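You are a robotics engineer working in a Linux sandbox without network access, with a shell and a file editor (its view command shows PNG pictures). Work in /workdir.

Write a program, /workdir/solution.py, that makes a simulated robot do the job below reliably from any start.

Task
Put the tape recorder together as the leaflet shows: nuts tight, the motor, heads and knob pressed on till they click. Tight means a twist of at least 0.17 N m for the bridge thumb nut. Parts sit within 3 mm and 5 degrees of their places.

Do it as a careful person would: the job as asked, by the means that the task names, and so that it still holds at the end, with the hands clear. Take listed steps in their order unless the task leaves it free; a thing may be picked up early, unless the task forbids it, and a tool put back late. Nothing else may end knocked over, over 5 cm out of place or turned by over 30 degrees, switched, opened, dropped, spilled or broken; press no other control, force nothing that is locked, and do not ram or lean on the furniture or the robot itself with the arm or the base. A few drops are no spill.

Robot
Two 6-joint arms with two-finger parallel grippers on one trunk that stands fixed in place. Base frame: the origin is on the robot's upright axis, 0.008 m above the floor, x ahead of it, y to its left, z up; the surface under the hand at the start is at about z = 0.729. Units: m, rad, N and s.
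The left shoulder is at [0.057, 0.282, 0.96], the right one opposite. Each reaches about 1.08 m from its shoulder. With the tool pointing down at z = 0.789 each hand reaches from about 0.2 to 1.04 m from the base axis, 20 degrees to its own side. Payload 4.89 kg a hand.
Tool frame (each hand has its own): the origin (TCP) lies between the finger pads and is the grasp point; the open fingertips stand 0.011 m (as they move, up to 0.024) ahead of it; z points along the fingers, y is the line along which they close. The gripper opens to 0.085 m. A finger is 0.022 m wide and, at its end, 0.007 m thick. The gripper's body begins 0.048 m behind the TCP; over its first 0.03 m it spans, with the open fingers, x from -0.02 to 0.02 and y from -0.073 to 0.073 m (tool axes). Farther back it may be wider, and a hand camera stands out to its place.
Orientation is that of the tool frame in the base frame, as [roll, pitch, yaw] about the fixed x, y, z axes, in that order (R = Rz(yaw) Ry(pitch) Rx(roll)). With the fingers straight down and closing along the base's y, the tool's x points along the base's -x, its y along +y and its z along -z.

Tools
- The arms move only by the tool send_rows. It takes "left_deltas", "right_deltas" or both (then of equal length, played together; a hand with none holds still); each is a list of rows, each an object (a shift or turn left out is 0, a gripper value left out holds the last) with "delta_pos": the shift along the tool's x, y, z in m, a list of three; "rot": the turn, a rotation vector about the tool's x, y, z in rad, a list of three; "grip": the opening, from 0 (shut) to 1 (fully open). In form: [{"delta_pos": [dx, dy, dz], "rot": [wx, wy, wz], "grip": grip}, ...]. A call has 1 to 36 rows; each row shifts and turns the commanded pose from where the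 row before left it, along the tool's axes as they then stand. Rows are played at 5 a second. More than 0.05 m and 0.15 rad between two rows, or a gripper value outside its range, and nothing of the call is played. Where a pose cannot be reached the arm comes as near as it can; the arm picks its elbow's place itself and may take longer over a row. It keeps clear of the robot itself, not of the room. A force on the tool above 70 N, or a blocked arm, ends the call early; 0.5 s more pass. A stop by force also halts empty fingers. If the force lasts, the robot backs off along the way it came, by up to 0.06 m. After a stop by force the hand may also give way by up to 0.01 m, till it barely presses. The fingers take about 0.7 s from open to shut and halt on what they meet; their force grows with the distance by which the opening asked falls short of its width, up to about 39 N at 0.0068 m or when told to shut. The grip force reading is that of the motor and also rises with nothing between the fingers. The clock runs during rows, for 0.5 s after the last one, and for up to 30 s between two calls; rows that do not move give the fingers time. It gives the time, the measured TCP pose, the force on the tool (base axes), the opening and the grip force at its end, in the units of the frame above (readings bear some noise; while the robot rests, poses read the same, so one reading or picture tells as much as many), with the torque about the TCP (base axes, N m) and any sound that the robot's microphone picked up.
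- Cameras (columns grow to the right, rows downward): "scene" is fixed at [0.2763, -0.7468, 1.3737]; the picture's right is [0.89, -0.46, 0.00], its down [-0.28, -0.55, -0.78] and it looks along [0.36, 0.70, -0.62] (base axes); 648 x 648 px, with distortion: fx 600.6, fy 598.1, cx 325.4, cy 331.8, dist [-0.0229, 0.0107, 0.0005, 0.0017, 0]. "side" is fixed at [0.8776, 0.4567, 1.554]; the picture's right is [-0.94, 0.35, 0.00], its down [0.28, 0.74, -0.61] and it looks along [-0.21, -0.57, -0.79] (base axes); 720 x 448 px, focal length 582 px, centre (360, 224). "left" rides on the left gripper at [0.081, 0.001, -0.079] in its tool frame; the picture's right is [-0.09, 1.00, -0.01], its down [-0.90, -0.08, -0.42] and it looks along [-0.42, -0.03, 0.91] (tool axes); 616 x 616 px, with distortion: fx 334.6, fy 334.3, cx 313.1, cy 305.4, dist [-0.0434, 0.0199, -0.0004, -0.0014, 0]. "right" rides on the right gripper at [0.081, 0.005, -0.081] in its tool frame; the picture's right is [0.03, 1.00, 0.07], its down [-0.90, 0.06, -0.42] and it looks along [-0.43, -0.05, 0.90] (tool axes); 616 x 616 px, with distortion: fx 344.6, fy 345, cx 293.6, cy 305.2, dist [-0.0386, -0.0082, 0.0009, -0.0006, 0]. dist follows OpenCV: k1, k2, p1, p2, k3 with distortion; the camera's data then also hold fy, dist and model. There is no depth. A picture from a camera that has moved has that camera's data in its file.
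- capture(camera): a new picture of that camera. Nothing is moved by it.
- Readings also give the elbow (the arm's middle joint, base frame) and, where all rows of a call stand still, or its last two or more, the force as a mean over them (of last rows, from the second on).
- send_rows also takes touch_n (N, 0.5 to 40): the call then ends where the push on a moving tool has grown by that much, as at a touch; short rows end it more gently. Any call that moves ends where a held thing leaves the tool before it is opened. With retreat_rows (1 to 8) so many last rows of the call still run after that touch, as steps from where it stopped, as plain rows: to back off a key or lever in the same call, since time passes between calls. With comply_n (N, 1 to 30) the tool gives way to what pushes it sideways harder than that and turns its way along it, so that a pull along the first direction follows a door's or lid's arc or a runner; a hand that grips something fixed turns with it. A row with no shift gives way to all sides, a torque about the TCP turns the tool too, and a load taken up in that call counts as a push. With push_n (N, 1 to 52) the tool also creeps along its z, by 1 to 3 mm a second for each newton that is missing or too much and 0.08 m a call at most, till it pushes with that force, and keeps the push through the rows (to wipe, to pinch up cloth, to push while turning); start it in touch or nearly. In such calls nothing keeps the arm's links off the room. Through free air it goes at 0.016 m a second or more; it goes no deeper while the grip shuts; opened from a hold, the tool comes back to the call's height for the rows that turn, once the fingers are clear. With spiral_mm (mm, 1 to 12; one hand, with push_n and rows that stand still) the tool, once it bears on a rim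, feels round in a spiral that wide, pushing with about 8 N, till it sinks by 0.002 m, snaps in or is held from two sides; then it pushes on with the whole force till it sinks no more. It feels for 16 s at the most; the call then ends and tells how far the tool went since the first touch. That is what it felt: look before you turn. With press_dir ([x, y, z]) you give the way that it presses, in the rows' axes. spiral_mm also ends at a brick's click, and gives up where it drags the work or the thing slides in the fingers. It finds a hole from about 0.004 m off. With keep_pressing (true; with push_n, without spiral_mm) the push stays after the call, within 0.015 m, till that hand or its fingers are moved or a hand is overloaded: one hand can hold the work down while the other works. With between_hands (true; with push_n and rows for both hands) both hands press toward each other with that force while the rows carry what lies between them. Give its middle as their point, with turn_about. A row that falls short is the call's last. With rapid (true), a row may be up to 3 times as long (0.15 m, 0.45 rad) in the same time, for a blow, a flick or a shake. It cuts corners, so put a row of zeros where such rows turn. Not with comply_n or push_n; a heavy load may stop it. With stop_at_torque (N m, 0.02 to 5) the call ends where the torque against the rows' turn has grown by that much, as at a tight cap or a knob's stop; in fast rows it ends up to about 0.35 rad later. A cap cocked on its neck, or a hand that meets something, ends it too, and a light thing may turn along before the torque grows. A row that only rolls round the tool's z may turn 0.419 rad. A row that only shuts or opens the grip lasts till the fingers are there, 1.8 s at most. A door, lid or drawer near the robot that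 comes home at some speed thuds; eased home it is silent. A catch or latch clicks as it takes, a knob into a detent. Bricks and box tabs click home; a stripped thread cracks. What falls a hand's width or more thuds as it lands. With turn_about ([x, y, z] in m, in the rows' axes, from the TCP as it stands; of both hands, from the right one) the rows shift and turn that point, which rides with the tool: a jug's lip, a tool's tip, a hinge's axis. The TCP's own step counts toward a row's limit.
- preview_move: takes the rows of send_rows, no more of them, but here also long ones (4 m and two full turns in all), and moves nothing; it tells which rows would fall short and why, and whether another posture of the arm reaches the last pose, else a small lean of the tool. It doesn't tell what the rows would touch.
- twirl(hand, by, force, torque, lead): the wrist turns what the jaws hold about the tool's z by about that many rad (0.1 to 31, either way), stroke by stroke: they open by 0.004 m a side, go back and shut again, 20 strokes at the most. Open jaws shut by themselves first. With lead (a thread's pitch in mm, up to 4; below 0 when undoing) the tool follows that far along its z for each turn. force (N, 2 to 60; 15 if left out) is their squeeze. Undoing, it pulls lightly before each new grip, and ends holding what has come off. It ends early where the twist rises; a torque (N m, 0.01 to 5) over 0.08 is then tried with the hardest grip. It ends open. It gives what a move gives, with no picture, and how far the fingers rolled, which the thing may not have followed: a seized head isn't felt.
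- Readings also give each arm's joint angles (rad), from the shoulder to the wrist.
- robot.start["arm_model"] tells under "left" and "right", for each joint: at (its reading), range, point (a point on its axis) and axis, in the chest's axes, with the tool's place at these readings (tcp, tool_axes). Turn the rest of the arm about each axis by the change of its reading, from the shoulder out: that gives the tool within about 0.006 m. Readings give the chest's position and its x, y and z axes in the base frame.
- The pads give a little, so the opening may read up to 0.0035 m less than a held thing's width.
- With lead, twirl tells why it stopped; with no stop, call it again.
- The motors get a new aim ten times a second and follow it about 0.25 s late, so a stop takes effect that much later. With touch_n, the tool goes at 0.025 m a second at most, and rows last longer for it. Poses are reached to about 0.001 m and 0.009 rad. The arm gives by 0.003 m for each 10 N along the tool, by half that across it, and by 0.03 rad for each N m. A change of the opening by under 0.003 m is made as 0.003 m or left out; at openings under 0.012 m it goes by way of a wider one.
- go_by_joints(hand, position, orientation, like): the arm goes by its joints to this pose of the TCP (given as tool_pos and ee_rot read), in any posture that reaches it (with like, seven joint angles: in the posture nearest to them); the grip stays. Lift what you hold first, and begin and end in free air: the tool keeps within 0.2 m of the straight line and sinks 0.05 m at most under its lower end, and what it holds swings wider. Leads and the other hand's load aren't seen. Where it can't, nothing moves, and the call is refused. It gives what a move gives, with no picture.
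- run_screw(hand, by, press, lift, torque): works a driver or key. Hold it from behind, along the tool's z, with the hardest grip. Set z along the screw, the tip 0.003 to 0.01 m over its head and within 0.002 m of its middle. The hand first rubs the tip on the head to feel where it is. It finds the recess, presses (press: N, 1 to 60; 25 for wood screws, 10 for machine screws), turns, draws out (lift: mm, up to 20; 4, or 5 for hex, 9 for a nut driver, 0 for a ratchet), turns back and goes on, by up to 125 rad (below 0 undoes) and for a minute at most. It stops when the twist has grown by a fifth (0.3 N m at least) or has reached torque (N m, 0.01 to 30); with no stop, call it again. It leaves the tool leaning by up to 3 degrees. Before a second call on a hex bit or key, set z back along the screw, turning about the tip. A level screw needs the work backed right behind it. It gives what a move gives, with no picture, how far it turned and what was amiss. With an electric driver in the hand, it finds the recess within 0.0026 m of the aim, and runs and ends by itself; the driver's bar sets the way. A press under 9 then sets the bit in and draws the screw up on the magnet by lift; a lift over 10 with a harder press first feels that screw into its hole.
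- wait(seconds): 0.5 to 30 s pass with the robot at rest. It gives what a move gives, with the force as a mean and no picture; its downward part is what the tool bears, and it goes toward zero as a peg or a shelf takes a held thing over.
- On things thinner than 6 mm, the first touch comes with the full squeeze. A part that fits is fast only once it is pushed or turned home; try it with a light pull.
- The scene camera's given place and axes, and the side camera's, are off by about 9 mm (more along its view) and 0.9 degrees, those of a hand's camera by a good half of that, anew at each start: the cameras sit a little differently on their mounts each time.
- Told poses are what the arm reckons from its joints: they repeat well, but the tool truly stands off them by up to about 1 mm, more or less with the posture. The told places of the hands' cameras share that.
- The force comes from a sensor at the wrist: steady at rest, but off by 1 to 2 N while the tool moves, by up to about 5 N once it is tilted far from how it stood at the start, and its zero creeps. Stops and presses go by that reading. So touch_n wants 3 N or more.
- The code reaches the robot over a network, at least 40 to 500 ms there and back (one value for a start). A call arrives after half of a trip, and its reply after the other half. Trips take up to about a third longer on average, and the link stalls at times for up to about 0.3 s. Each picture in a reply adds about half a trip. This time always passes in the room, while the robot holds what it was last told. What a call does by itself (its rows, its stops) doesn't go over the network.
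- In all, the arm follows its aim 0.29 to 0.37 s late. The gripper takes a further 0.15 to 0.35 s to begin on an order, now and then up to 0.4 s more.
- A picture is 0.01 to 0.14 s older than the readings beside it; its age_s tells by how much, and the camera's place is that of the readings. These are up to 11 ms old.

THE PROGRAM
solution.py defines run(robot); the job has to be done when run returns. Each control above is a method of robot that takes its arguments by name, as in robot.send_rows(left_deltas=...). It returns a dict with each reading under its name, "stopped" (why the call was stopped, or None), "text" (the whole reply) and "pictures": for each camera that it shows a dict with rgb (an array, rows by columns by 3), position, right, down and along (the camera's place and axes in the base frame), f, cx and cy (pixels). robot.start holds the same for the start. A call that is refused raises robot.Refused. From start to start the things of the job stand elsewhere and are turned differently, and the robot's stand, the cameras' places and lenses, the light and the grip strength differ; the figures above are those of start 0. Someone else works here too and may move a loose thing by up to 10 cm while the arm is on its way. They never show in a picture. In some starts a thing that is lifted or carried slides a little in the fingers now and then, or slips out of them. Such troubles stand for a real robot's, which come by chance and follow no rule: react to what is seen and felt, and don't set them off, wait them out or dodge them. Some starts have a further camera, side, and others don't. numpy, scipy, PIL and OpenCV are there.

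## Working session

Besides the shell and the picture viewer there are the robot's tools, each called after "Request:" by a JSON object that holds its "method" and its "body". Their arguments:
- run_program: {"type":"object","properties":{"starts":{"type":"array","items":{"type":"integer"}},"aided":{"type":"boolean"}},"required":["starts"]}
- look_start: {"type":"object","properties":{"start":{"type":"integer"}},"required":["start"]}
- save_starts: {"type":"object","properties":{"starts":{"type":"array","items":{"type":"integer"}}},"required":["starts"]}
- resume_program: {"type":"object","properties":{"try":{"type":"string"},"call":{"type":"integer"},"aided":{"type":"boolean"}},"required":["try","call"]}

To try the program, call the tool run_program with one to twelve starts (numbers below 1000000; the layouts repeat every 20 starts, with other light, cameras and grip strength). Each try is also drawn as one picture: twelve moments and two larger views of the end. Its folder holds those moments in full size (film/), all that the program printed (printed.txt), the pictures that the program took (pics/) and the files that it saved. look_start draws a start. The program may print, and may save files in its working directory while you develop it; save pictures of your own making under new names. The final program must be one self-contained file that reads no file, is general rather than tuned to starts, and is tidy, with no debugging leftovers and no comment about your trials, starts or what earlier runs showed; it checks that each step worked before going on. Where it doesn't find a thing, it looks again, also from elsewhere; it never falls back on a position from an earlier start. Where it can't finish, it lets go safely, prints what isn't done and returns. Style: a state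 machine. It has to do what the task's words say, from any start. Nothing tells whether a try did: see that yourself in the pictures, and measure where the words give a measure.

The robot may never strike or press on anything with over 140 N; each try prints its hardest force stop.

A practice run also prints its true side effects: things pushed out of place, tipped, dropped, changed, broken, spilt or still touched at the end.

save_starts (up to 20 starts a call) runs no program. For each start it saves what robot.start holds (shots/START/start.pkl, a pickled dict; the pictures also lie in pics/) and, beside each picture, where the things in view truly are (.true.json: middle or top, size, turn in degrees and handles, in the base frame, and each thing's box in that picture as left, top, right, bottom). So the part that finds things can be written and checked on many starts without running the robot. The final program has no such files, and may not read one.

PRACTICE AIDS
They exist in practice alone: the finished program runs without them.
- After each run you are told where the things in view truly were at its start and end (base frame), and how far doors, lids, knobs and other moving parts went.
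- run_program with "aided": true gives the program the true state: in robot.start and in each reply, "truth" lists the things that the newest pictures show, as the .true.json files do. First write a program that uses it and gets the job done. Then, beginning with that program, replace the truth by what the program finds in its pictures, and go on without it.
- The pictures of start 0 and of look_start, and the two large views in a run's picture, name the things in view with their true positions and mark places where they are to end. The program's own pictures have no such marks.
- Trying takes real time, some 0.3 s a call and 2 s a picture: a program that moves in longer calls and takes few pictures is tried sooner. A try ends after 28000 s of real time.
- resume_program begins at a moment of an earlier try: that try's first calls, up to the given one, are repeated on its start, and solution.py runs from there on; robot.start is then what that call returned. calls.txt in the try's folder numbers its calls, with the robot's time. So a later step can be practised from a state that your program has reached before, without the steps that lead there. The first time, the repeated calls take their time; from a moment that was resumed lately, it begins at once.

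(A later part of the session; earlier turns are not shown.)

```bash
cd /workdir && ls && wc -l parts/*.py && awk 'length>120{print FILENAME":"FNR": "$0}' parts/*.py && cat build.py
```

```text
build.py
dev
parts
parts_old
pics
runs
shots
solution.py
start0
v
    89 parts/10_geometry.py
   139 parts/20_shape.py
   124 parts/25_kinds.py
   268 parts/30_vision.py
   143 parts/40_arm.py
   314 parts/45_finding.py
   225 parts/50_bench.py
   281 parts/60_planning.py
   451 parts/70_job.py
  2034 total
parts/25_kinds.py:82: PLATTER = Kind('platter', [Round(19.7, 0, 12, 'blue'), Round(8.6, 12, 18, 'blue'), *bore(3.1, 18)], 'blue', (0, 90, 180))
parts/30_vision.py:78:         offsets = np.where(found, steps[best[1]] + (before - after) / 4 / np.minimum(before - 2 * peak + after, -1e-6), 0)
parts/30_vision.py:192:             for value, (low, high), soft in zip(((hue + 60) % 360 - 60, saturation, brightness), PAINTS[name], SOFTNESS):
parts/40_arm.py:52:         self.force, self.gap, self.stopped = np.array(reading('ft_force')), reading('finger_gap'), reply['stopped'] or ''
parts/45_finding.py:155:         frames = [resting_pose(shape, turn(UP * yaw) @ turn(X * rest * DEG), (*patch.middle[:2], level)) for yaw in yaws]
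parts/45_finding.py:194:         return replace(thing, frame=shifted(thing.frame, self.places[scores.argmax()] - self.middle), score=scores.max())
parts/45_finding.py:209:             for yaw in full_circle(max(1, round(20 * np.sin(tilt)))) for roll in full_circle(1 if kind.is_round else 6) / 2]
parts/45_finding.py:221:         best = max(last, *[space.best(last.turned(turn(step * times)), blockers) for step in steps for times in (1, -1, 2, -2)],
parts/45_finding.py:258:     return max(fitted(0 * UP, (0.6, 0.2, 0.2), 0), *[fitted(UP * slide, (0.3, 0.2, 3), 0.04) for slide in range(-10, 11, 2)],
parts/45_finding.py:294:     """For each leaning board, such as the leaflet: points that fill it from the foot up, and points it may still reach."""
parts/45_finding.py:311:         rows = np.array([feet + slope * (1, 1, part) * rise for rise in np.arange(0, 0.33, step) for part in (1, 0.6, 0.3)])
parts/50_bench.py:82:         return tuple(np.clip(np.rint((place - self.map_points[0, 0]).T[:2] / MAP_CELL).astype(int), 0, len(self.bare) - 1))
parts/50_bench.py:143:             things = things[:2] if kind is BRIDGE else [weighed(grade(thing, views, self.assembly)) for thing in things[:20]]
parts/50_bench.py:144:             found += [weighed(refine(thing, views, self.assembly, 1)) for thing in thin_out(things, 4) if thing.score > 0.1]
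parts/50_bench.py:174:             gaps[near] = np.minimum(gaps[near], thing.shape.distances(apply(inverse(thing.frame), points[near])).min(axis=1))
parts/60_planning.py:51:         """Poses that lead up and across to above the goal; nearer to the robot where the leaflet or the reach asks for it."""
parts/60_planning.py:155:     """Slanting grasps by which a quarter turn of the hand stands up a part that lies, or lays down one that is upside down."""
parts/60_planning.py:192:                     yield Grasp(tool, width, up, cost + abs(lean) + 100 * (abs(shift) + deepest - depth + apart(middle, UP) / 3))
parts/60_planning.py:201:         self.seat_costs = {arm: min(self.reach(arm, seat, grasp, PUT_PLAY)[0] + grasp.cost for grasp in top_grasps(part))
parts/60_planning.py:225:         picks = [self.reach(arm, frame, grasp, PICK_PLAY)[0] + grasp.cost for arm in self.arms for grasp in side_grasps(part)]
parts/60_planning.py:268:         for (grasp, fits), arm in itertools.product(grasps + [(grasp, False) for grasp in steep_grasps(self.part)], self.arms):
parts/60_planning.py:278:             put_cost, put = self.set_down(pick.arm, pick.grasp, best.cost - cost) if cost < best.cost else (np.inf, None)
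parts/70_job.py:111:         way = Room(self.bench, self.load and self.part).way(arm, goal, hand_shape(round(max(arm.gap, gap or 0), 2)), self.load)
parts/70_job.py:112:         if not (arm.move(way[0], step=CARRY_STEP) and arm.move(*way[1:], step=CARRY_STEP if self.load else ROW_STEP, gap=gap)
parts/70_job.py:155:         stir = [{'delta_pos': (2 * MM * step @ axes).tolist()} for step in np.diff(COMPASS, axis=0, prepend=0, append=0)]
parts/70_job.py:241:         bench.seek(lost.kind, self.views, bench.around(lost.middle, 0.14) & (distance_from(bench.mat) < 0.1), lost.middle)
parts/70_job.py:365:         tools = [pose(top, tool_axes(yaw, lean)) @ pose((-0.006 * np.sign(lean), 0, -tip_reach(0))) for yaw, lean in stands]
parts/70_job.py:366:         tool = tools[Room(self.bench, self.part).easiest(arm, tools, hand_shape(0), [4 * abs(lean) for _, lean in stands])[1] or 0]
parts/70_job.py:395:             arm.send([grip_row(width + 0.006), *roll_rows(back, 4), STILL, grip_row(width - 0.002), *roll_rows(STROKE, 4)],
import sys,glob,pickle
a=dict(x.split('=') for x in sys.argv[1:] if '=' in x)
s=''.join(open(f).read() for f in sorted(glob.glob('parts/*.py')))
if 'final' not in sys.argv:
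    snap=None
    if 'run' in a:
        f=open('runs/%s/snaps.pkl'%a['run'],'rb')
        try:
            while True:
                n,x=pickle.load(f)
                if n==int(a['call']): snap=x
        except EOFError: pass
        snap['state']=a.get('state',snap['state']);print(snap['state']);snap=pickle.dumps(snap)
    import zlib,base64
    s+=open('dev/rec.py').read()+'\nimport zlib,base64\nUNTIL=%s\nRESUME=%s\n'%(a.get('until',99),snap and 'zlib.decompress(base64.b64decode(%r))'%base64.b64encode(zlib.compress(snap)))+open('dev/tail.py').read()+(open(a['hook']).read() if 'hook' in a else '')
open('solution.py','w').write(s);compile(s,'s','exec');print(s.count('\n'),'lines')
```

```bash
cd /workdir && cat parts/70_job.py
```

```text
# ----------------------------------------------------------------------------------------------------------- the job

CARRY_STEP, LOOK_SLACK = 0.015, 0.014
HOME_DISTANCE, HOME_TILT = 0.0025, 5 * DEG
TRIES_PER_STEP = 20
STUCK = 6  # a pull in N that is more than any part weighs
STROKE = 72 * DEG
SNUG, TIGHT, FIRM = 0.1, 0.22, 0.3  # twists in N m


class State(Enum):
    FIND_CASE = auto()
    CALIBRATE = auto()
    TAKE_STOCK = auto()
    CHOOSE = auto()
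    HUNT = auto()
    INSPECT = auto()
    DRAG = auto()
    GRASP = auto()
    SET_DOWN = auto()
    AIM = auto()
    INSERT = auto()
    PRESS = auto()
    TIGHTEN = auto()
    CHECK = auto()
    RECOVER = auto()
    LEAVE = auto()
    END = auto()


def viewpoint(place, yaw, lean, distance):
    """The tool pose from which its camera looks at a place from that far."""
    axes = tool_axes(yaw, lean)
    return pose(place - axes @ (np.array([0.081, 0, -0.079]) + distance * np.array([-0.42, 0, 0.91])), axes)


class Job:
    """The state machine. Each state is the method of its name, and returns the next state."""

    def __init__(self, robot):
        self.robot, self.bench = robot, Bench()
        self.arms = [Arm(robot, side) for side in ('left', 'right')]
        self.arm = self.arms[1]
        self.steps, self.tries = list(LEAFLET), Counter()
        self.views, self.part, self.plan = [], None, None
        self.spin, self.fastened = 0.0, False

    def run(self):
        state = State.FIND_CASE
        while state is not State.END:
            state = self.advance(state)

    def advance(self, state):
        self.tries[state] += 1
        if self.tries[state] > TRIES_PER_STEP:
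            return State.END if state is State.LEAVE else State.LEAVE
        try:
            return getattr(self, state.name.lower())()
        except Slipped:
            self.part.frame = self.arm.tool @ inverse(self.plan.grasp.tool)
            return State.CHECK if self.at_seat else State.HUNT
        except (Blocked, self.robot.Refused):
            return State.LEAVE if state is State.LEAVE else State.RECOVER

    @property
    def step(self):
        return self.steps[0]

    @property
    def seat(self):
        return self.bench.seat(self.step)

    @property
    def load(self):
        """The held part in the tool's frame, if there is one."""
        return self.part.at(inverse(self.plan.grasp.tool)) if self.arm.held_gap else None

    @property
    def at_seat(self):
        return apart(self.part.middle, self.seat[:3, 3]) < 0.01

    @property
    def shortfall(self):
        return np.linalg.norm(self.part.middle - self.part.at(self.seat).middle)

    @property
    def is_home(self):
        return self.shortfall < HOME_DISTANCE and self.part.tilt < HOME_TILT

    @property
    def planner(self):
        seat = shifted(self.seat, UP * self.step.slide * self.part.shape.size)
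        return Planner(self.bench, self.arms, self.part, seat)

    def above_seat(self, height):
        """The tool pose that holds the part at a height above its seat."""
        return shifted(spun(self.seat, self.spin), UP * height) @ self.plan.grasp.tool

    # ------------------------------------------------------------------------------------------- moving and looking

    def use(self, arm):
        if arm is not self.arm:
            self.go(self.arm.parking)
            self.arm = arm

    def go(self, goal, gap=None):
        """Goes up, across and gently down to the goal; slowly, if the hand holds something."""
        arm = self.arm
        way = Room(self.bench, self.load and self.part).way(arm, goal, hand_shape(round(max(arm.gap, gap or 0), 2)), self.load)
        if not (arm.move(way[0], step=CARRY_STEP) and arm.move(*way[1:], step=CARRY_STEP if self.load else ROW_STEP, gap=gap)
                and (way[-1][2, 3] < goal[2, 3] + 0.001 or arm.move(goal, step=0.005, touch_n=7))
                and np.linalg.norm((arm.tool - goal)[:3, 3]) < 0.01):
            self.bench.shunned.append(goal)
            raise Blocked

    def look_from(self, tool):
        self.go(self.arm.within_reach(tool, LOOK_SLACK), FULL_GAP)
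        return self.arm.look()

    def look_around(self, middle):
        """Pictures of the side of the mat that belongs to the arm in use."""
        shifts = np.array([(-0.17, 0.09, 0.19), (-0.17, 0.29, 0.19), (0, 0.29, 0.24), (0.1, 0.25, 0.32)])
        return [self.look_from(pose(middle + shift * (1, self.arm.sign, 1), tool_axes(0))) for shift in shifts]

    def look_at(self, thing, distance, count=2):
        """Pictures of a thing from different sides."""
        room, views, others = Room(self.bench), [], [other for other in self.bench.assembly if other is not thing]
        stands = list(itertools.product(full_circle(24), (20 * DEG, 0, 35 * DEG, -20 * DEG)))
        wanted = [viewpoint(thing.middle, yaw, lean, distance) for yaw, lean in stands]
        tools = [self.arm.within_reach(room.raised(tool), LOOK_SLACK) for tool in wanted]
        hidden = [1 - in_sight(thing.corners[::8] + UP * 0.003, apply(tool, (0.081, 0, -0.079)), others).mean()
                  for tool in tools]
        yaws, leans = np.transpose(stands)
        costs = 4 * np.array(hidden) + 1.5 * np.abs(leans - 20 * DEG) \
            + [60 * apart(tool[:3, 3], wish[:3, 3]) for tool, wish in zip(tools, wanted)]
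        for _ in range(count):
            index = room.easiest(self.arm, tools, hand_shape(FULL_GAP), costs)[1]
            if index is not None:
                views.append(self.look_from(tools[index]))
                costs += 2 * np.maximum(np.cos(yaws - yaws[index]) + 0.3, 0)
        return views

    def nearest_arm(self, place):
        return min(self.arms, key=lambda arm: apart(arm.base, place) + 0.1 * (arm is not self.arm))

    def push(self, forces):
        """Stirs the part into its seat, pushes harder and harder till it clicks, and eases off.

        The push slants toward the shoulder, as the arm gives way outward under it.
        """
        arm, axes = self.arm, self.arm.tool[:3, :3]
        way = unit(0.17 * unit((arm.base - arm.tool[:3, 3]) * (1, 1, 0)) - UP)
        stir = [{'delta_pos': (2 * MM * step @ axes).tolist()} for step in np.diff(COMPASS, axis=0, prepend=0, append=0)]
        for force in forces:
            arm.send(stir * (force == forces[0]) + [STILL] * 4, push_n=force, press_dir=(way @ axes).tolist())
            if arm.clicked or arm.stopped:
                break
        arm.lift(max(arm.force[2], 0) * 0.5 * MM)

    # --------------------------------------------------------------------------------------------------- the states

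    def find_case(self):
        turn_number = self.tries[State.FIND_CASE] - 1
        place = WORK_MIDDLE + (-0.1, 0.15, 0.34) + (0.07 * COMPASS[5 * turn_number % 16] if turn_number else 0)
        self.views = []
        for arm in self.arms:
            self.use(arm)
            self.views.append(self.look_from(pose(place * (1, arm.sign, 1), tool_axes(0))))
            learn_mat_colour(arm, self.views, self.bench.level)
        case, scale = find_case(self.views, WORK_MIDDLE, 0.33, np.arange(0.89, 1.12, 0.037))
        if case.score < 0.1:
            return State.FIND_CASE
        self.bench.scale, self.bench.assembly = scale, [case]
        return State.CALIBRATE

    def calibrate(self):
        bench, case, scales = self.bench, self.bench.case, []
        for arm in self.arms[::-1]:
            self.use(arm)
            middle, yaw = case.frame[:3, 3], heading(case.middle - arm.base)
            views = [view for view in self.views if view.arm is arm]
            for axes, distance in ((tool_axes(yaw - 70 * DEG), 0.12), (tool_axes(yaw + 70 * DEG), 0.12),
                                   (tool_axes(yaw, 25 * DEG), 0.15)):
                views.append(self.look_from(pose(middle + UP * 0.03 - axes @ (-0.02, 0, distance), axes)))
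            views += self.look_around(middle)
            case = max((grade(lock_on(case.at(spun(case.frame, angle)), views[3], 0.025, 0.03), views[3:4])
                        for angle in (0, np.pi)), key=lambda each: each.score)
            case, scale = calibrate(arm, views[:5], Thing(CASE, bench.shape(CASE), case.frame), bench.scale)
            learn_mat_colour(arm, views, case.frame[2, 3])
            if grade(case, views).score < 0.14:
                arm.camera_fix = np.eye(4)
                return State.FIND_CASE
            scales.append(scale)
            self.views += views[1:]
        bench.level, bench.scale = case.frame[2, 3], np.mean(scales)
        bench.assembly = [Thing(CASE, bench.shape(CASE), case.frame)]
        return State.TAKE_STOCK

    def take_stock(self):
        """Maps the bench and finds the loose parts; when it comes to this again, it looks from other places."""
        bench, turn_number = self.bench, self.tries[State.TAKE_STOCK]
        again = bench.mat.any()
        if turn_number > 4:
            return State.LEAVE
        if again:
            self.views = []
            for arm in sorted(self.arms, key=lambda arm: arm is not self.arm):
                self.use(arm)
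                self.views += self.look_at(bench.case, 0.28, 3)
                self.views += self.look_around(bench.case.frame[:3, 3] + 0.04 * COMPASS[5 * turn_number % 16])
            bench.track_case(self.views[:3])
        bench.loose, self.part = [], None
        bench.chart(self.views)
        mat, kind = distance_from(bench.mat) < 0.035 * turn_number, self.step.kind
        bench.take_stock([step.kind for step in self.steps], self.views, mat)
        if again and all(thing.score < SURE_SCORE for thing in bench.loose_of(kind)):
            bench.loose = [thing for thing in bench.loose if thing.kind is not kind]
            bench.seek(kind, self.views, mat, bench.case.middle)
        return State.CHOOSE

    def choose(self):
        """Takes the next step of the leaflet, and the nearest part for it."""
        if not self.steps:
            return State.LEAVE
        kind = self.step.kind
        if len(self.bench.loose_of(kind)) < sum(step.kind is kind for step in self.steps):
            self.bench.follow_lead(kind)
        self.part = min(self.bench.loose_of(kind), key=lambda part: apart(part.middle, self.seat[:3, 3]), default=None)
        return State.INSPECT if self.part else State.TAKE_STOCK

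    def hunt(self):
        """Looks around the place where the part was last known."""
        bench, lost = self.bench, self.part
        bench.loose.remove(lost)
        self.part = None
        lost.frame[2, 3] = bench.level
        self.views = self.look_at(lost, 0.28, 3)
        bench.track_case(self.views)
        bench.seek(lost.kind, self.views, bench.around(lost.middle, 0.14) & (distance_from(bench.mat) < 0.1), lost.middle)
        return State.CHOOSE

    def inspect(self):
        """Looks closely at the part, and plans its next carry."""
        bench, part = self.bench, self.part
        self.use(self.nearest_arm(part.middle))
        self.views = self.look_at(part, 0.15 + part.shape.extent, 3 if len(part.kind.twins) > 2 else 2)
        seen = locate(part, self.views, bench.assembly)
        if seen.score < LEAST_SCORE * (1 if self.tries[State.INSPECT] % 5 else 1.5):
            bench.decoys.append(part.at(part.frame.copy()))
            if part.score > SURE_SCORE:
                return State.HUNT
            bench.loose.remove(part)
            return State.CHOOSE
        part.frame, part.score = seen.frame, max(part.score, seen.score)
        if self.is_home:
            return State.CHECK
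        planner = self.planner
        self.plan = planner.plan(self.arm)
        return State.GRASP if self.plan.arm and planner.room.mishaps(self.plan.pick) < 2 else State.DRAG

    def drag(self):
        """Draws a part that the fingers can't get round into the open."""
        arm, rank = self.arm, (self.tries[State.DRAG] - 1) % 8
        tool, way = self.planner.drag(arm, rank)
        if tool is None or rank == 2:
            return State.TAKE_STOCK
        self.bench.shunned.append(tool)
        self.go(shifted(tool, UP * 0.006), 0.0)
        arm.sink(tool[2, 3] - 0.012, 3, step=0.002)
        arm.send([{'delta_pos': (0.0025 * way @ arm.tool[:3, :3]).tolist()}] * 10, push_n=5 + rank)
        self.part.frame = shifted(self.part.frame, way * 0.015)
        return State.INSPECT

    def grasp(self):
        part, plan, arm, blockers = self.part, self.plan, self.plan.arm, self.bench.assembly
        self.use(arm)
        self.bench.shunned.append(plan.pick)
        self.spin = heading((inverse(self.seat) @ plan.put @ inverse(plan.grasp.tool))[:3, 0])
        part.frame = plan.pick @ inverse(plan.grasp.tool)
        fingertips = apply(plan.pick, hand_shape(plan.grasp.width).edge_points)[:, 2].min()
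        self.go(shifted(plan.pick, UP * (part.corners[:, 2].max() + 0.012 - fingertips)), plan.grasp.width + plan.play)
        views, unloaded = [arm.look(2 * MM)], arm.force[2]
        seen = fit(part.at(part.frame), views, (2, 2, 0.1, 0.3, 0.3, 2), blockers, (5, 4, 3, 2))
        if grade(seen, views, blockers).score < LEAST_SCORE / 3:
            return State.INSPECT
        part.frame, pick = seen.frame, seen.frame @ plan.grasp.tool
        if not arm.move(pick, step=0.005, touch_n=6) and arm.tool[2, 3] > pick[2, 3] + 0.001:
            raise Blocked
        arm.grip(plan.grasp.width - SQUEEZE)
        if not -0.004 < arm.gap - plan.grasp.width < 0.002:
            arm.grip(max(arm.gap, plan.grasp.width) + plan.play)
            return State.INSPECT
        arm.held_gap, error = arm.gap, inverse(pick) @ arm.tool
        plan.grasp.tool = plan.grasp.tool @ pose(error[:3, 3] * (1, 0, 1), turn(turn_vector(error[:3, :3]) * Y))
        arm.lift(0.008, step=0.004)
        if arm.force[2] < unloaded - STUCK:
            arm.lift(-0.008, step=0.004)
            arm.let_go(PUT_PLAY)
            raise Blocked
        self.bench.shunned.pop()
        return State.AIM if plan.to_seat else State.SET_DOWN

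    def set_down(self):
        arm, plan = self.arm, self.plan
        self.go(shifted(plan.put, UP * 0.008))
        if arm.sink(plan.put[2, 3] - 0.012, 3, step=0.002) < 0.002 and not arm.stopped:
            raise Blocked
        self.part.frame = arm.tool @ inverse(plan.grasp.tool)
        arm.let_go(PICK_PLAY)
        return State.INSPECT

    def aim(self):
        """Looks at the seat from two sides, and at how the part sits in the fingers."""
        arm, bench, part, grasp = self.arm, self.bench, self.part, self.plan.grasp
        height = self.step.entry * part.shape.size + 0.009
        room, spins = Room(bench, part), np.array([90, -90, 60, -60, 0]) * DEG
        tools = [room.raised(spun(self.above_seat(height), spin), self.load) for spin in spins]
        index = room.easiest(arm, tools, grasp.hand(0), 2 * np.cos(spins))[1]
        views = []
        for first in (True, False):
            self.go(tools[-1 if index is None else index] if first else self.above_seat(height))
            views.append(arm.look())
            part.frame = arm.tool @ inverse(grasp.tool)
            views[-1].loads, before = [part.at(part.frame)], self.seat
            if not bench.track_case(views) and not first:
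                raise Blocked
            if apart(before[:3, 3], self.seat[:3, 3]) > 0.01:
                return State.AIM
        if self.step.holder is BRIDGE:
            bridge = bench.holder(self.step)
            fit(bridge, views, (1, 1, 0.5, 0.3, 0.3, 1), bench.assembly[bench.assembly.index(bridge) + 1:])
        share, seen = in_fingers(part, views[1])
        if share < 0.17 and not self.tries[State.RECOVER]:
            raise Blocked
        part.frame, grasp.tool = seen.frame, inverse(seen.frame) @ arm.tool
        return State.INSERT

    def insert(self):
        """Lowers the part on to its pin, feeling round for it if need be, and lets go only once it is caught there."""
        arm, step, size = self.arm, self.step, self.part.shape.size
        clicks, home = step.fastening is Fastening.CLICK, self.above_seat(0)[2, 3]
        caught = home + min(0.75 * step.entry, 13) * size
        lowest = home + (step.slide * size or -0.002)
        slack = 0.004 if step.fastening is Fastening.NONE else 9.5 * size
        arm.clicked = self.fastened = False
        arm.settle(self.above_seat(step.entry * size + 0.003))
        if not any(arm.sink(lowest, 8) < slack for _ in range(3)) and (clicks or arm.tool[2, 3] > caught):
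            arm.send([STILL] * 3, push_n=10, spiral_mm=3, press_dir=(-arm.tool[2, :3]).tolist())
            arm.sink(lowest, 8)
        if clicks and not arm.clicked and arm.tool[2, 3] < max(caught, lowest + slack):
            self.push((14, 22, 30))
        if arm.tool[2, 3] > caught and not arm.clicked and arm.lift(0.008, touch_n=STUCK):
            return State.AIM if self.tries[State.INSERT] % 2 else State.RECOVER
        self.part.frame = arm.tool @ inverse(self.plan.grasp.tool)
        arm.let_go(PUT_PLAY)
        self.fastened = step.fastening is Fastening.NONE or arm.clicked
        return State.CHECK

    def press(self):
        """Presses the part home with the shut fingertips."""
        arm, top = self.arm, apply(self.part.frame, UP * self.part.shape.height)
        stands = list(itertools.product(full_circle(24), (0, 15 * DEG, -15 * DEG)))
        tools = [pose(top, tool_axes(yaw, lean)) @ pose((-0.006 * np.sign(lean), 0, -tip_reach(0))) for yaw, lean in stands]
        tool = tools[Room(self.bench, self.part).easiest(arm, tools, hand_shape(0), [4 * abs(lean) for _, lean in stands])[1] or 0]
        self.go(shifted(tool, UP * 0.008), 0.0)
        arm.clicked = False
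        arm.sink(tool[2, 3] - 0.004, 4)
        self.push((14, 25, 35, 50))
        self.fastened = arm.clicked or self.tries[State.PRESS] > 1
        return State.CHECK

    def tighten(self):
        """Runs the nut down in strokes that keep the fingers off the pin beside it, then twists it tight."""
        arm, width = self.arm, 2 * self.part.shape.radius
        place = apply(self.seat, UP * (7.5 * self.bench.scale * MM + tip_reach(width)))
        pins = [self.bench.seat(step)[:3, 3] - place for step in LEAFLET if step.kind is GUIDE]
        tools = [pose(place, tool_axes(heading(min(pins, key=np.linalg.norm)) + flip)) for flip in (0, np.pi)]
        arm, middle = min(itertools.product(self.arms, tools), key=lambda choice: (choice[0] is not arm) + sum(
            choice[0].effort(spun(choice[1], side * STROKE / 2)) for side in (-1, 0, 1)))
        self.use(arm)
        start = spun(middle, STROKE / 2)

        def twist(torque):
            arm.grip(width + 0.006)
            arm.move(start)
            arm.grip(0)
            arm.send(roll_rows(0.72, ROWS_PER_CALL), stop_at_torque=torque)
            return 'torque' in arm.stopped

        self.go(start, width + 0.006)
        for _ in range(45):
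            back = wrapped(tool_yaw(arm.tool) - tool_yaw(start))
            arm.send([grip_row(width + 0.006), *roll_rows(back, 4), STILL, grip_row(width - 0.002), *roll_rows(STROKE, 4)],
                     stop_at_torque=SNUG)
            self.fastened = bool(arm.stopped) and twist(TIGHT)
            if self.fastened:
                twist(FIRM)
                twist(FIRM)
                break
        arm.grip(width + 0.006)
        return State.CHECK

    def check(self):
        """Looks whether the part is on its pin, and how far down."""
        bench, part, step = self.bench, self.part, self.step
        self.views = self.look_at(part.at(self.seat), 0.13 + part.shape.extent)
        bench.track_case(self.views, [part.at(self.seat)])
        lifts = np.arange(0, step.entry + 2, 1.5) * bench.scale * MM
        seen = max((grade(part.at(shifted(self.seat, UP * lift)), self.views, bench.assembly) for lift in lifts),
                   key=lambda each: each.score)
        grade(fit(seen, self.views, (0.7, 0.7, 1.5, 2, 2, 3), bench.assembly), self.views, bench.assembly)
        if seen.score < 0.5 * LEAST_SCORE:
            return State.HUNT
        part.frame = seen.frame
        if step.fastening is not Fastening.NONE and not (self.is_home and self.fastened) and self.shortfall < 0.009:
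            return State.PRESS if step.fastening is Fastening.CLICK else State.TIGHTEN
        if not self.is_home:
            return State.INSPECT
        bench.loose.remove(part)
        bench.assembly.append(part)
        self.steps.pop(0)
        self.part, bench.shunned, self.tries, self.fastened = None, [], Counter(), False
        return State.CHOOSE

    def recover(self):
        """Backs off from what the hand met; a held part is set down to be taken anew."""
        arm = self.arm
        arm.lift(0.02)
        if not self.bench.mat.any():
            return State.FIND_CASE
        if arm.held_gap:
            self.bench.bare &= ~self.bench.around(arm.tool[:3, 3], 0.02)
            self.plan.put = self.planner.set_down(arm, self.plan.grasp)[1]
            self.plan.put = self.plan.pick if self.plan.put is None else self.plan.put
            return State.SET_DOWN
        return State.CHOOSE if not self.part else State.CHECK if self.at_seat else State.INSPECT

    def leave(self):
        if self.steps and self.tries[State.LEAVE] == 1:
            print('Not fitted:', ', '.join(step.kind.name for step in self.steps))
        if self.arm.held_gap:
            self.plan.put = self.plan.pick
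            self.set_down()
        self.go(self.arm.parking, FULL_GAP)
        return State.END


def run(robot):
    Job(robot).run()
```

```bash
cd /workdir && cat parts/10_geometry.py parts/20_shape.py parts/25_kinds.py
```

```text
"""Assembles the tape recorder in the order of its leaflet.

Every part is known as a few cylinders and boxes. Their outlines are fitted to the pictures of the hand cameras, which
gives each pose; the job itself is the state machine at the end of this file.
"""
import functools
import itertools
from collections import Counter
from dataclasses import dataclass, replace
from enum import Enum, auto

import cv2
import numpy as np
from scipy.spatial import cKDTree
from scipy.spatial.transform import Rotation

MM = 0.001
DEG = np.pi / 180
X, Y, UP = np.eye(3)


# ---------------------------------------------------------------------------------------------------------- geometry

def pose(position=(0, 0, 0), axes=np.eye(3)):
    result = np.eye(4)
    result[:3, :3] = axes
    result[:3, 3] = position
    return result


def turn(vector):
    """The rotation matrix of a rotation vector."""
    return cv2.Rodrigues(np.asarray(vector, float))[0]


def turn_vector(axes):
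    return Rotation.from_matrix(axes).as_rotvec()


def inverse(frame):
    return np.linalg.inv(frame)


def apply(frame, points):
    return np.asarray(points) @ frame[:3, :3].T + frame[:3, 3]


def shifted(frame, shift):
    return pose(frame[:3, 3] + shift, frame[:3, :3])


def spun(frame, angle):
    """The frame turned about the upright through its origin."""
    return pose(frame[:3, 3], turn(UP * angle) @ frame[:3, :3])


def unit(vectors):
    return vectors / np.maximum(np.linalg.norm(vectors, axis=-1, keepdims=True), 1e-12)


def heading(vector):
    return np.arctan2(vector[1], vector[0])


def wrapped(angle):
    return (angle + np.pi) % (2 * np.pi) - np.pi


def angle_between(first, second):
    return np.arccos(np.clip(unit(first) @ unit(second), -1, 1))


def apart(first, second):
    """The level distance of two points."""
    return np.hypot(first[0] - second[0], first[1] - second[1])


def full_circle(count):
    return np.arange(count) * 2 * np.pi / count


def tool_yaw(tool):
    return wrapped(heading(tool[:3, 1]) - np.pi / 2)


def tool_axes(yaw, lean=0.0):
    """The tool pointing down with its camera looking toward yaw; a positive lean tips the fingers that way too."""
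    return turn(UP * yaw) @ turn(-Y * lean) @ np.diag([-1.0, 1.0, -1.0])


# ------------------------------------------------------------------------------------------------------------ shapes

@dataclass
class Round:
    """An upright cylinder, in mm; without height it is a mark or a hole's mouth."""
    radius: float
    bottom: float
    top: float
    paint: str
    x: float = 0.0
    y: float = 0.0
    outlined: bool = True


@dataclass
class Block:
    """A box, in mm; flat in one direction it is a mark or a socket's mouth."""
    length: float
    width: float
    bottom: float
    top: float
    paint: str
    x: float = 0.0
    y: float = 0.0
    outlined: bool = True


class Shape:
    """A rigid thing made of rounds and blocks, scaled to metres."""

    def __init__(self, pieces, scale=1.0):
        self.size = size = scale * MM
        self.pieces = pieces
        self.is_round = np.array([isinstance(piece, Round) for piece in pieces])
        self.middles = size * np.array([(piece.x, piece.y, (piece.bottom + piece.top) / 2) for piece in pieces])
        self.halves = size * np.array([
            (*((piece.radius, piece.radius) if is_round else (piece.length / 2, piece.width / 2)),
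             (piece.top - piece.bottom) / 2) for piece, is_round in zip(pieces, self.is_round)])
        self.solid = self.halves.min(axis=1) > 0
        self.height = (self.middles + self.halves)[:, 2].max()
        self.radius = self.halves[:, :2].max()
        self.middle = UP * self.height / 2
        self.extent = np.linalg.norm(np.abs(self.middles - self.middle) + self.halves, axis=1).max()
        edges = [(np.empty((0, 3)), np.empty((0, 3)))]
        edges += [self._rims(i) if self.is_round[i] else self._borders(i)
                  for i, piece in enumerate(pieces) if piece.outlined]
        self.edge_points, self.edge_ways = (np.vstack(column) for column in zip(*edges))
        spots = [self._spots(i) for i in range(len(pieces))]
        self.spots = np.vstack(spots)
        self.paints = np.repeat([piece.paint for piece in pieces], [len(points) for points in spots])

    def _rims(self, index):
        radius, _, half = self.halves[index]
        count = int(np.clip(round(self.pieces[index].radius / 3) * 8, 16, 40))
        angles = full_circle(count)
        outward = np.column_stack([np.cos(angles), np.sin(angles), 0 * angles])
        levels = (-half, half) if half > 0 else (0.0,)
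        points = [self.middles[index] + radius * outward + UP * level for level in levels]
        return np.vstack(points), np.tile(np.cross(UP, outward), (len(levels), 1))

    def _borders(self, index):
        half = self.halves[index]
        points, ways = [], []
        for axis in np.flatnonzero(half):
            count = int(np.clip(round(np.sqrt(half[axis] / MM)) * 2, 2, 24))
            for corner in itertools.product(*[{0.0} if i == axis else {-half[i], half[i]} for i in range(3)]):
                steps = (2 * np.arange(count) + 1 - count) / (count + 0.5) * half[axis]
                points.append(self.middles[index] + corner + np.outer(steps, np.eye(3)[axis]))
                ways.append(np.tile(np.eye(3)[axis], (count, 1)))
        return np.vstack(points), np.vstack(ways)

    def _spots(self, index):
        """Points on the faces of a piece where its paint is looked for."""
        if self.is_round[index]:
            ring = [(np.cos(angle), np.sin(angle)) for angle in full_circle(8)]
            rings = ((0.8, -1), (1, 0), (0.8, 1)) if self.solid[index] else ((0.8, 0),)
            spots = [(x * part, y * part, z) for x, y in ring for part, z in rings]
        else:
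            spots = [np.roll((side, a, b), axis) for axis in range(3) for side in (-1, 1)
                     for a in (-0.6, 0.6) for b in (-0.6, 0.6) if self.solid[index] or not self.halves[index, axis]]
        return self.middles[index] + np.unique(np.array(spots) * self.halves[index], axis=0)

    def edges(self, eye):
        """Points and directions of all edges, with the flanks that the cylinders show to the eye."""
        tall = self.is_round & (self.halves[:, 2] > 1.6 * MM)
        middles, halves = self.middles[tall], self.halves[tall]
        toward = (eye - middles) * (1, 1, 0)
        cosine = np.minimum(halves[:, :1] / np.maximum(np.linalg.norm(toward, axis=1, keepdims=True), 1e-9), 1)
        toward = unit(toward)
        flanks = [middles + halves[:, :1] * (cosine * toward + side * np.sqrt(1 - cosine ** 2) * np.cross(UP, toward))
                  + UP * halves[:, 2:] * level for side in (-1, 1) for level in (-0.72, -0.36, 0, 0.36, 0.72)]
        return np.vstack([self.edge_points, *flanks]), np.vstack([self.edge_ways, np.tile(UP, (10 * len(middles), 1))])

    def hides(self, points, eye, margin=-0.1 * MM):
        """Which points the solid pieces, grown by the margin, hide from the eye."""
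        halves, is_round = self.halves[self.solid] + margin, self.is_round[self.solid]
        start = points[:, None] - self.middles[self.solid]
        ray = (eye - points)[:, None] + 1e-12
        first, second = (-halves - start) / ray, (halves - start) / ray
        enter, leave = np.minimum(first, second).max(axis=2), np.maximum(first, second).min(axis=2)
        level = (ray[..., :2] ** 2).sum(axis=2)
        nearest = -(start[..., :2] * ray[..., :2]).sum(axis=2) / level
        chord = np.sqrt(np.maximum(nearest ** 2 - ((start[..., :2] ** 2).sum(axis=2) - halves[:, 0] ** 2) / level, 0))
        enter = np.where(is_round, np.maximum(enter, nearest - chord), enter)
        leave = np.where(is_round, np.minimum(leave, nearest + chord), leave)
        return (np.minimum(leave, 1) > np.maximum(enter, 0)).any(axis=1)

    def distances(self, points):
        """The distance of each point from each solid piece, below zero inside it."""
        offset = np.abs(points[:, None] - self.middles[self.solid])
        outside = offset - self.halves[self.solid]
        is_round = self.is_round[self.solid]
        outside[:, is_round, 0] = np.hypot(offset[:, is_round, 0], offset[:, is_round, 1]) \
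            - self.halves[self.solid][is_round, 0]
        outside[:, is_round, 1] = -1
        return np.linalg.norm(np.maximum(outside, 0), axis=2) + np.minimum(outside.max(axis=2), 0)


def tip_reach(gap):
    """How far the fingertips stand ahead of the TCP at an opening; they swing on links of 57 mm."""
    return np.sqrt(0.057 ** 2 - ((gap - 0.0127) / 2) ** 2) - 0.0326


def finger_pieces(gap):
    half, tip = gap / 2 / MM, tip_reach(gap) / MM
    pieces = []
    for side in (-1, 1):
        pieces += [Block(22, 7.5, tip - 38, tip, 'black', y=side * (half + 3.75)),
                   Block(16, 14, tip - 38, tip - 7, 'black', y=side * (half + 7)),
                   Block(28, 38, tip - 52, tip - 36, 'black', y=side * (half + 19))]
    return pieces + [Block(40, 127 + half / 2, -95, tip - 48, 'black')]


@functools.lru_cache
def hand_shape(*gaps):
    """The room that the gripper takes at these openings, with its camera's bracket and its flange."""
    fingers = [piece for gap in gaps for piece in finger_pieces(gap)]
    return Shape([*fingers, Block(160, 60, -125, -80, '', x=19), Round(46, -190, -85, '')])


# --------------------------------------------------------------------------------------------------- the kit's parts
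# Sizes are in mm for a kit of scale one. The case's x points to the right and its y to the back.

ROUND = 36
SHADE = 'shade'  # the paint of a mark or socket, which is only darker than the face around it
DECK, WASHER, PILLAR, PLATE = 32.0, 33.0, 52.6, 4.0
SUPPLY, TAKE_UP, MOTOR_HOLE = (-50.1, 42.4), (50.1, 42.4), (-28.0, -4.0)
IDLER_PIN, FLYWHEEL_PIN, KNOB_PIN = (-6.4, -11.55), (34.0, -26.0), (98.1, 6.1)
STUDS = ((-72.0, -40.0), (72.0, -40.0))
BRIDGE_MIDDLE = (0.0, -38.0)
BRIDGE_HOLES, GUIDE_PINS = ((-72.0, -2.0), (72.0, -2.0)), ((-52.0, 13.0), (56.0, 13.0))
CAPSTAN_HOLE, ROLLER_PIN, ERASE_PEG, PLAY_PEG = (34.0, 12.0), (34.0, -1.0), (-28.0, 8.0), (0.0, 8.0)


@dataclass(eq=False)
class Kind:
    """A sort of part."""
    name: str
    pieces: list  # the first is the one to grip
    key_paint: str
    rests: tuple = (0,)  # the tilts about its x at which it may lie, the usual one first
    twins: tuple = ((0, 0, 0),)  # the turns after which only small marks tell it from itself
    spins: int = ROUND  # in how many turns about its axis it is the same
    tips: float = 2.0  # how high above its foot the fingertips grip it when it stands
    ledge: float = 0.0  # the height of a shoulder that the fingers can't pass

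    @property
    def is_round(self):
        return self.spins == ROUND


def pin(place, top):
    return [Round(6.2, WASHER, WASHER, '', *place), Round(2.95, WASHER, top - 2.3, '', *place),
            Round(2.0, top - 2.3, top, '', *place, outlined=False)]


def stud(place):
    return [Round(5.8, DECK, PILLAR, '', *place), Round(3.0, PILLAR, 67.5, '', *place),
            Round(2.0, 67.5, 69.5, '', *place, outlined=False)]


def head(name, paint):
    marks = [Block(3, 0, 5, 13, SHADE, y=side * 6.5) for side in (-1, 1)]
    pieces = [Block(17, 13, 0, 17, paint), Block(12, 8, 0, 0, SHADE), *marks]
    return Kind(name, pieces, paint, (90, 0), tuple((0, roll, 0) for roll in range(0, 360, 90)), spins=2, tips=5)


def bore(radius, height, paint=''):
    return [Round(radius, level, level, paint) for level in (0, height)]


def wheel(name, radius, height, core, paint, hole):
    faces = [*bore(core, height, paint), *bore(hole, height)]
    return Kind(name, [Round(radius, 0, height, 'black'), *faces], 'black', (0, 90), tips=5.5)


def reel(name, paint, core):
    pieces = [Round(29, 0, 1.5, ''), Round(29, 10.5, 12, paint), core, Round(3.6, 12, 12, '')]
    return Kind(name, pieces, paint, (0, 90), tips=-0.3)


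CASE = Kind('case', [
    Block(225.7, 154.6, 0, DECK, 'cream', y=0.4, outlined=False), Block(225.7, 154.6, DECK, DECK, '', y=0.4),
    Block(232.1, 161, 32.9, 32.9, '', y=0.4), Round(13.4, DECK, DECK, '', *MOTOR_HOLE),
    *[Block(3.2, 161, 0, 32.9, 'red', side * 114.45, 0.4, False) for side in (-1, 1)],
    *[Block(232.1, 3.2, 0, 32.9, 'red', 0, 0.4 + side * 78.9, False) for side in (-1, 1)],
    *pin(SUPPLY, 72), *pin(TAKE_UP, 72), *pin(IDLER_PIN, 49.5), *pin(FLYWHEEL_PIN, 45.5), *pin(KNOB_PIN, 46.5),
    *stud(STUDS[0]), *stud(STUDS[1])], 'red', spins=1)
BRIDGE = Kind('bridge', [
    Block(168, 42, 0, PLATE, 'dark'), Round(3.95, PLATE, PLATE, '', *CAPSTAN_HOLE),
    *[Round(3.6, PLATE, PLATE, '', *place) for place in BRIDGE_HOLES],
    *[Round(2.75, PLATE, 18, '', *place) for place in (*GUIDE_PINS, ROLLER_PIN)],
    *[Round(2.0, 18, 20, '', *place, outlined=False) for place in (*GUIDE_PINS, ROLLER_PIN)],
    *[Block(9, 5, PLATE, 11.5, '', *place) for place in (ERASE_PEG, PLAY_PEG)]],
    'dark', twins=((0, 0, 0), (0, 0, 180)), spins=1, tips=-1.2)
FLYWHEEL = Kind('flywheel', [Round(26.7, 0, 14, 'brass'), Round(3, 14, 40, ''), Round(2, 40, 42, '', outlined=False)],
                'brass', (0, 131, 180))
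MOTOR = Kind('motor', [Round(6.8, 24, 38, 'brass'), Round(15.7, 22, 24, 'steel'), Round(13, 0, 22, 'steel')],
             'brass', (82, 0, 180), tips=25, ledge=25)
PLATTER = Kind('platter', [Round(19.7, 0, 12, 'blue'), Round(8.6, 12, 18, 'blue'), *bore(3.1, 18)], 'blue', (0, 90, 180))
NUT = Kind('thumb nut', [Round(10.5, 5, 15, 'steel'), Round(7, 0, 5, 'steel'), *bore(3.3, 15)],
           'steel', (0, 90, 180), tips=6.5)
GUIDE = Kind('tape guide', [Round(6.5, 0, 1.9, 'green'), Round(5.5, 1.9, 12.1, 'green', outlined=False),
                            Round(6.5, 12.1, 14, 'green'), *bore(3.65, 14)], 'green', (0, 90), tips=7)
KNOB = Kind('knob', [Round(10, 0, 16, 'orange'), Round(8.5, 16, 17, 'orange', outlined=False), Round(4, 0, 0, '')],
            'orange', (0, 90), ((0, 0, 0), (180, 0, 0)), tips=4)
IDLER, ROLLER = wheel('idler', 15, 12, 10.8, 'yellow', 3.9), wheel('pinch roller', 9.25, 12.7, 5.7, 'brass', 3.65)
ERASE_HEAD, PLAY_HEAD = head('erase head', 'red'), head('play head', 'steel')
FULL_REEL = reel('full reel', 'tan', Round(27, 1.5, 10.5, '', outlined=False))
EMPTY_REEL = reel('empty reel', 'white', Round(11, 1.5, 10.5, '', outlined=False))


class Fastening(Enum):
    NONE = auto()
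    CLICK = auto()
    THREAD = auto()


@dataclass(eq=False)
class Step:
    """A part's seat on the case or on the bridge, and how high above it the part's foot meets the pin or hole."""
    kind: Kind
    holder: Kind
    place: tuple
    level: float
    entry: float
    fastening: Fastening = Fastening.NONE
    slide: float = 0.0  # how far it slides down its pin by itself, as the fingers have no room lower down


LEAFLET = [
    Step(MOTOR, CASE, MOTOR_HOLE, 10, 22, Fastening.CLICK), Step(FLYWHEEL, CASE, FLYWHEEL_PIN, WASHER, 13),
    Step(IDLER, CASE, IDLER_PIN, WASHER + 1, 16),
    Step(PLATTER, CASE, SUPPLY, WASHER, 39), Step(PLATTER, CASE, TAKE_UP, WASHER, 39),
    Step(BRIDGE, CASE, BRIDGE_MIDDLE, PILLAR, 23),
    *[Step(NUT, CASE, place, PILLAR + PLATE, 13, Fastening.THREAD) for place in STUDS],
    Step(PLAY_HEAD, BRIDGE, PLAY_PEG, PLATE, 8, Fastening.CLICK),
    Step(ERASE_HEAD, BRIDGE, ERASE_PEG, PLATE, 8, Fastening.CLICK),
    *[Step(GUIDE, BRIDGE, place, PLATE, 16, slide=8.5) for place in GUIDE_PINS],
    Step(ROLLER, BRIDGE, ROLLER_PIN, PLATE, 19, slide=9),
    Step(EMPTY_REEL, CASE, TAKE_UP, 51, 21), Step(FULL_REEL, CASE, SUPPLY, 51, 21),
    Step(KNOB, CASE, KNOB_PIN, WASHER, 14, Fastening.CLICK)]
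```

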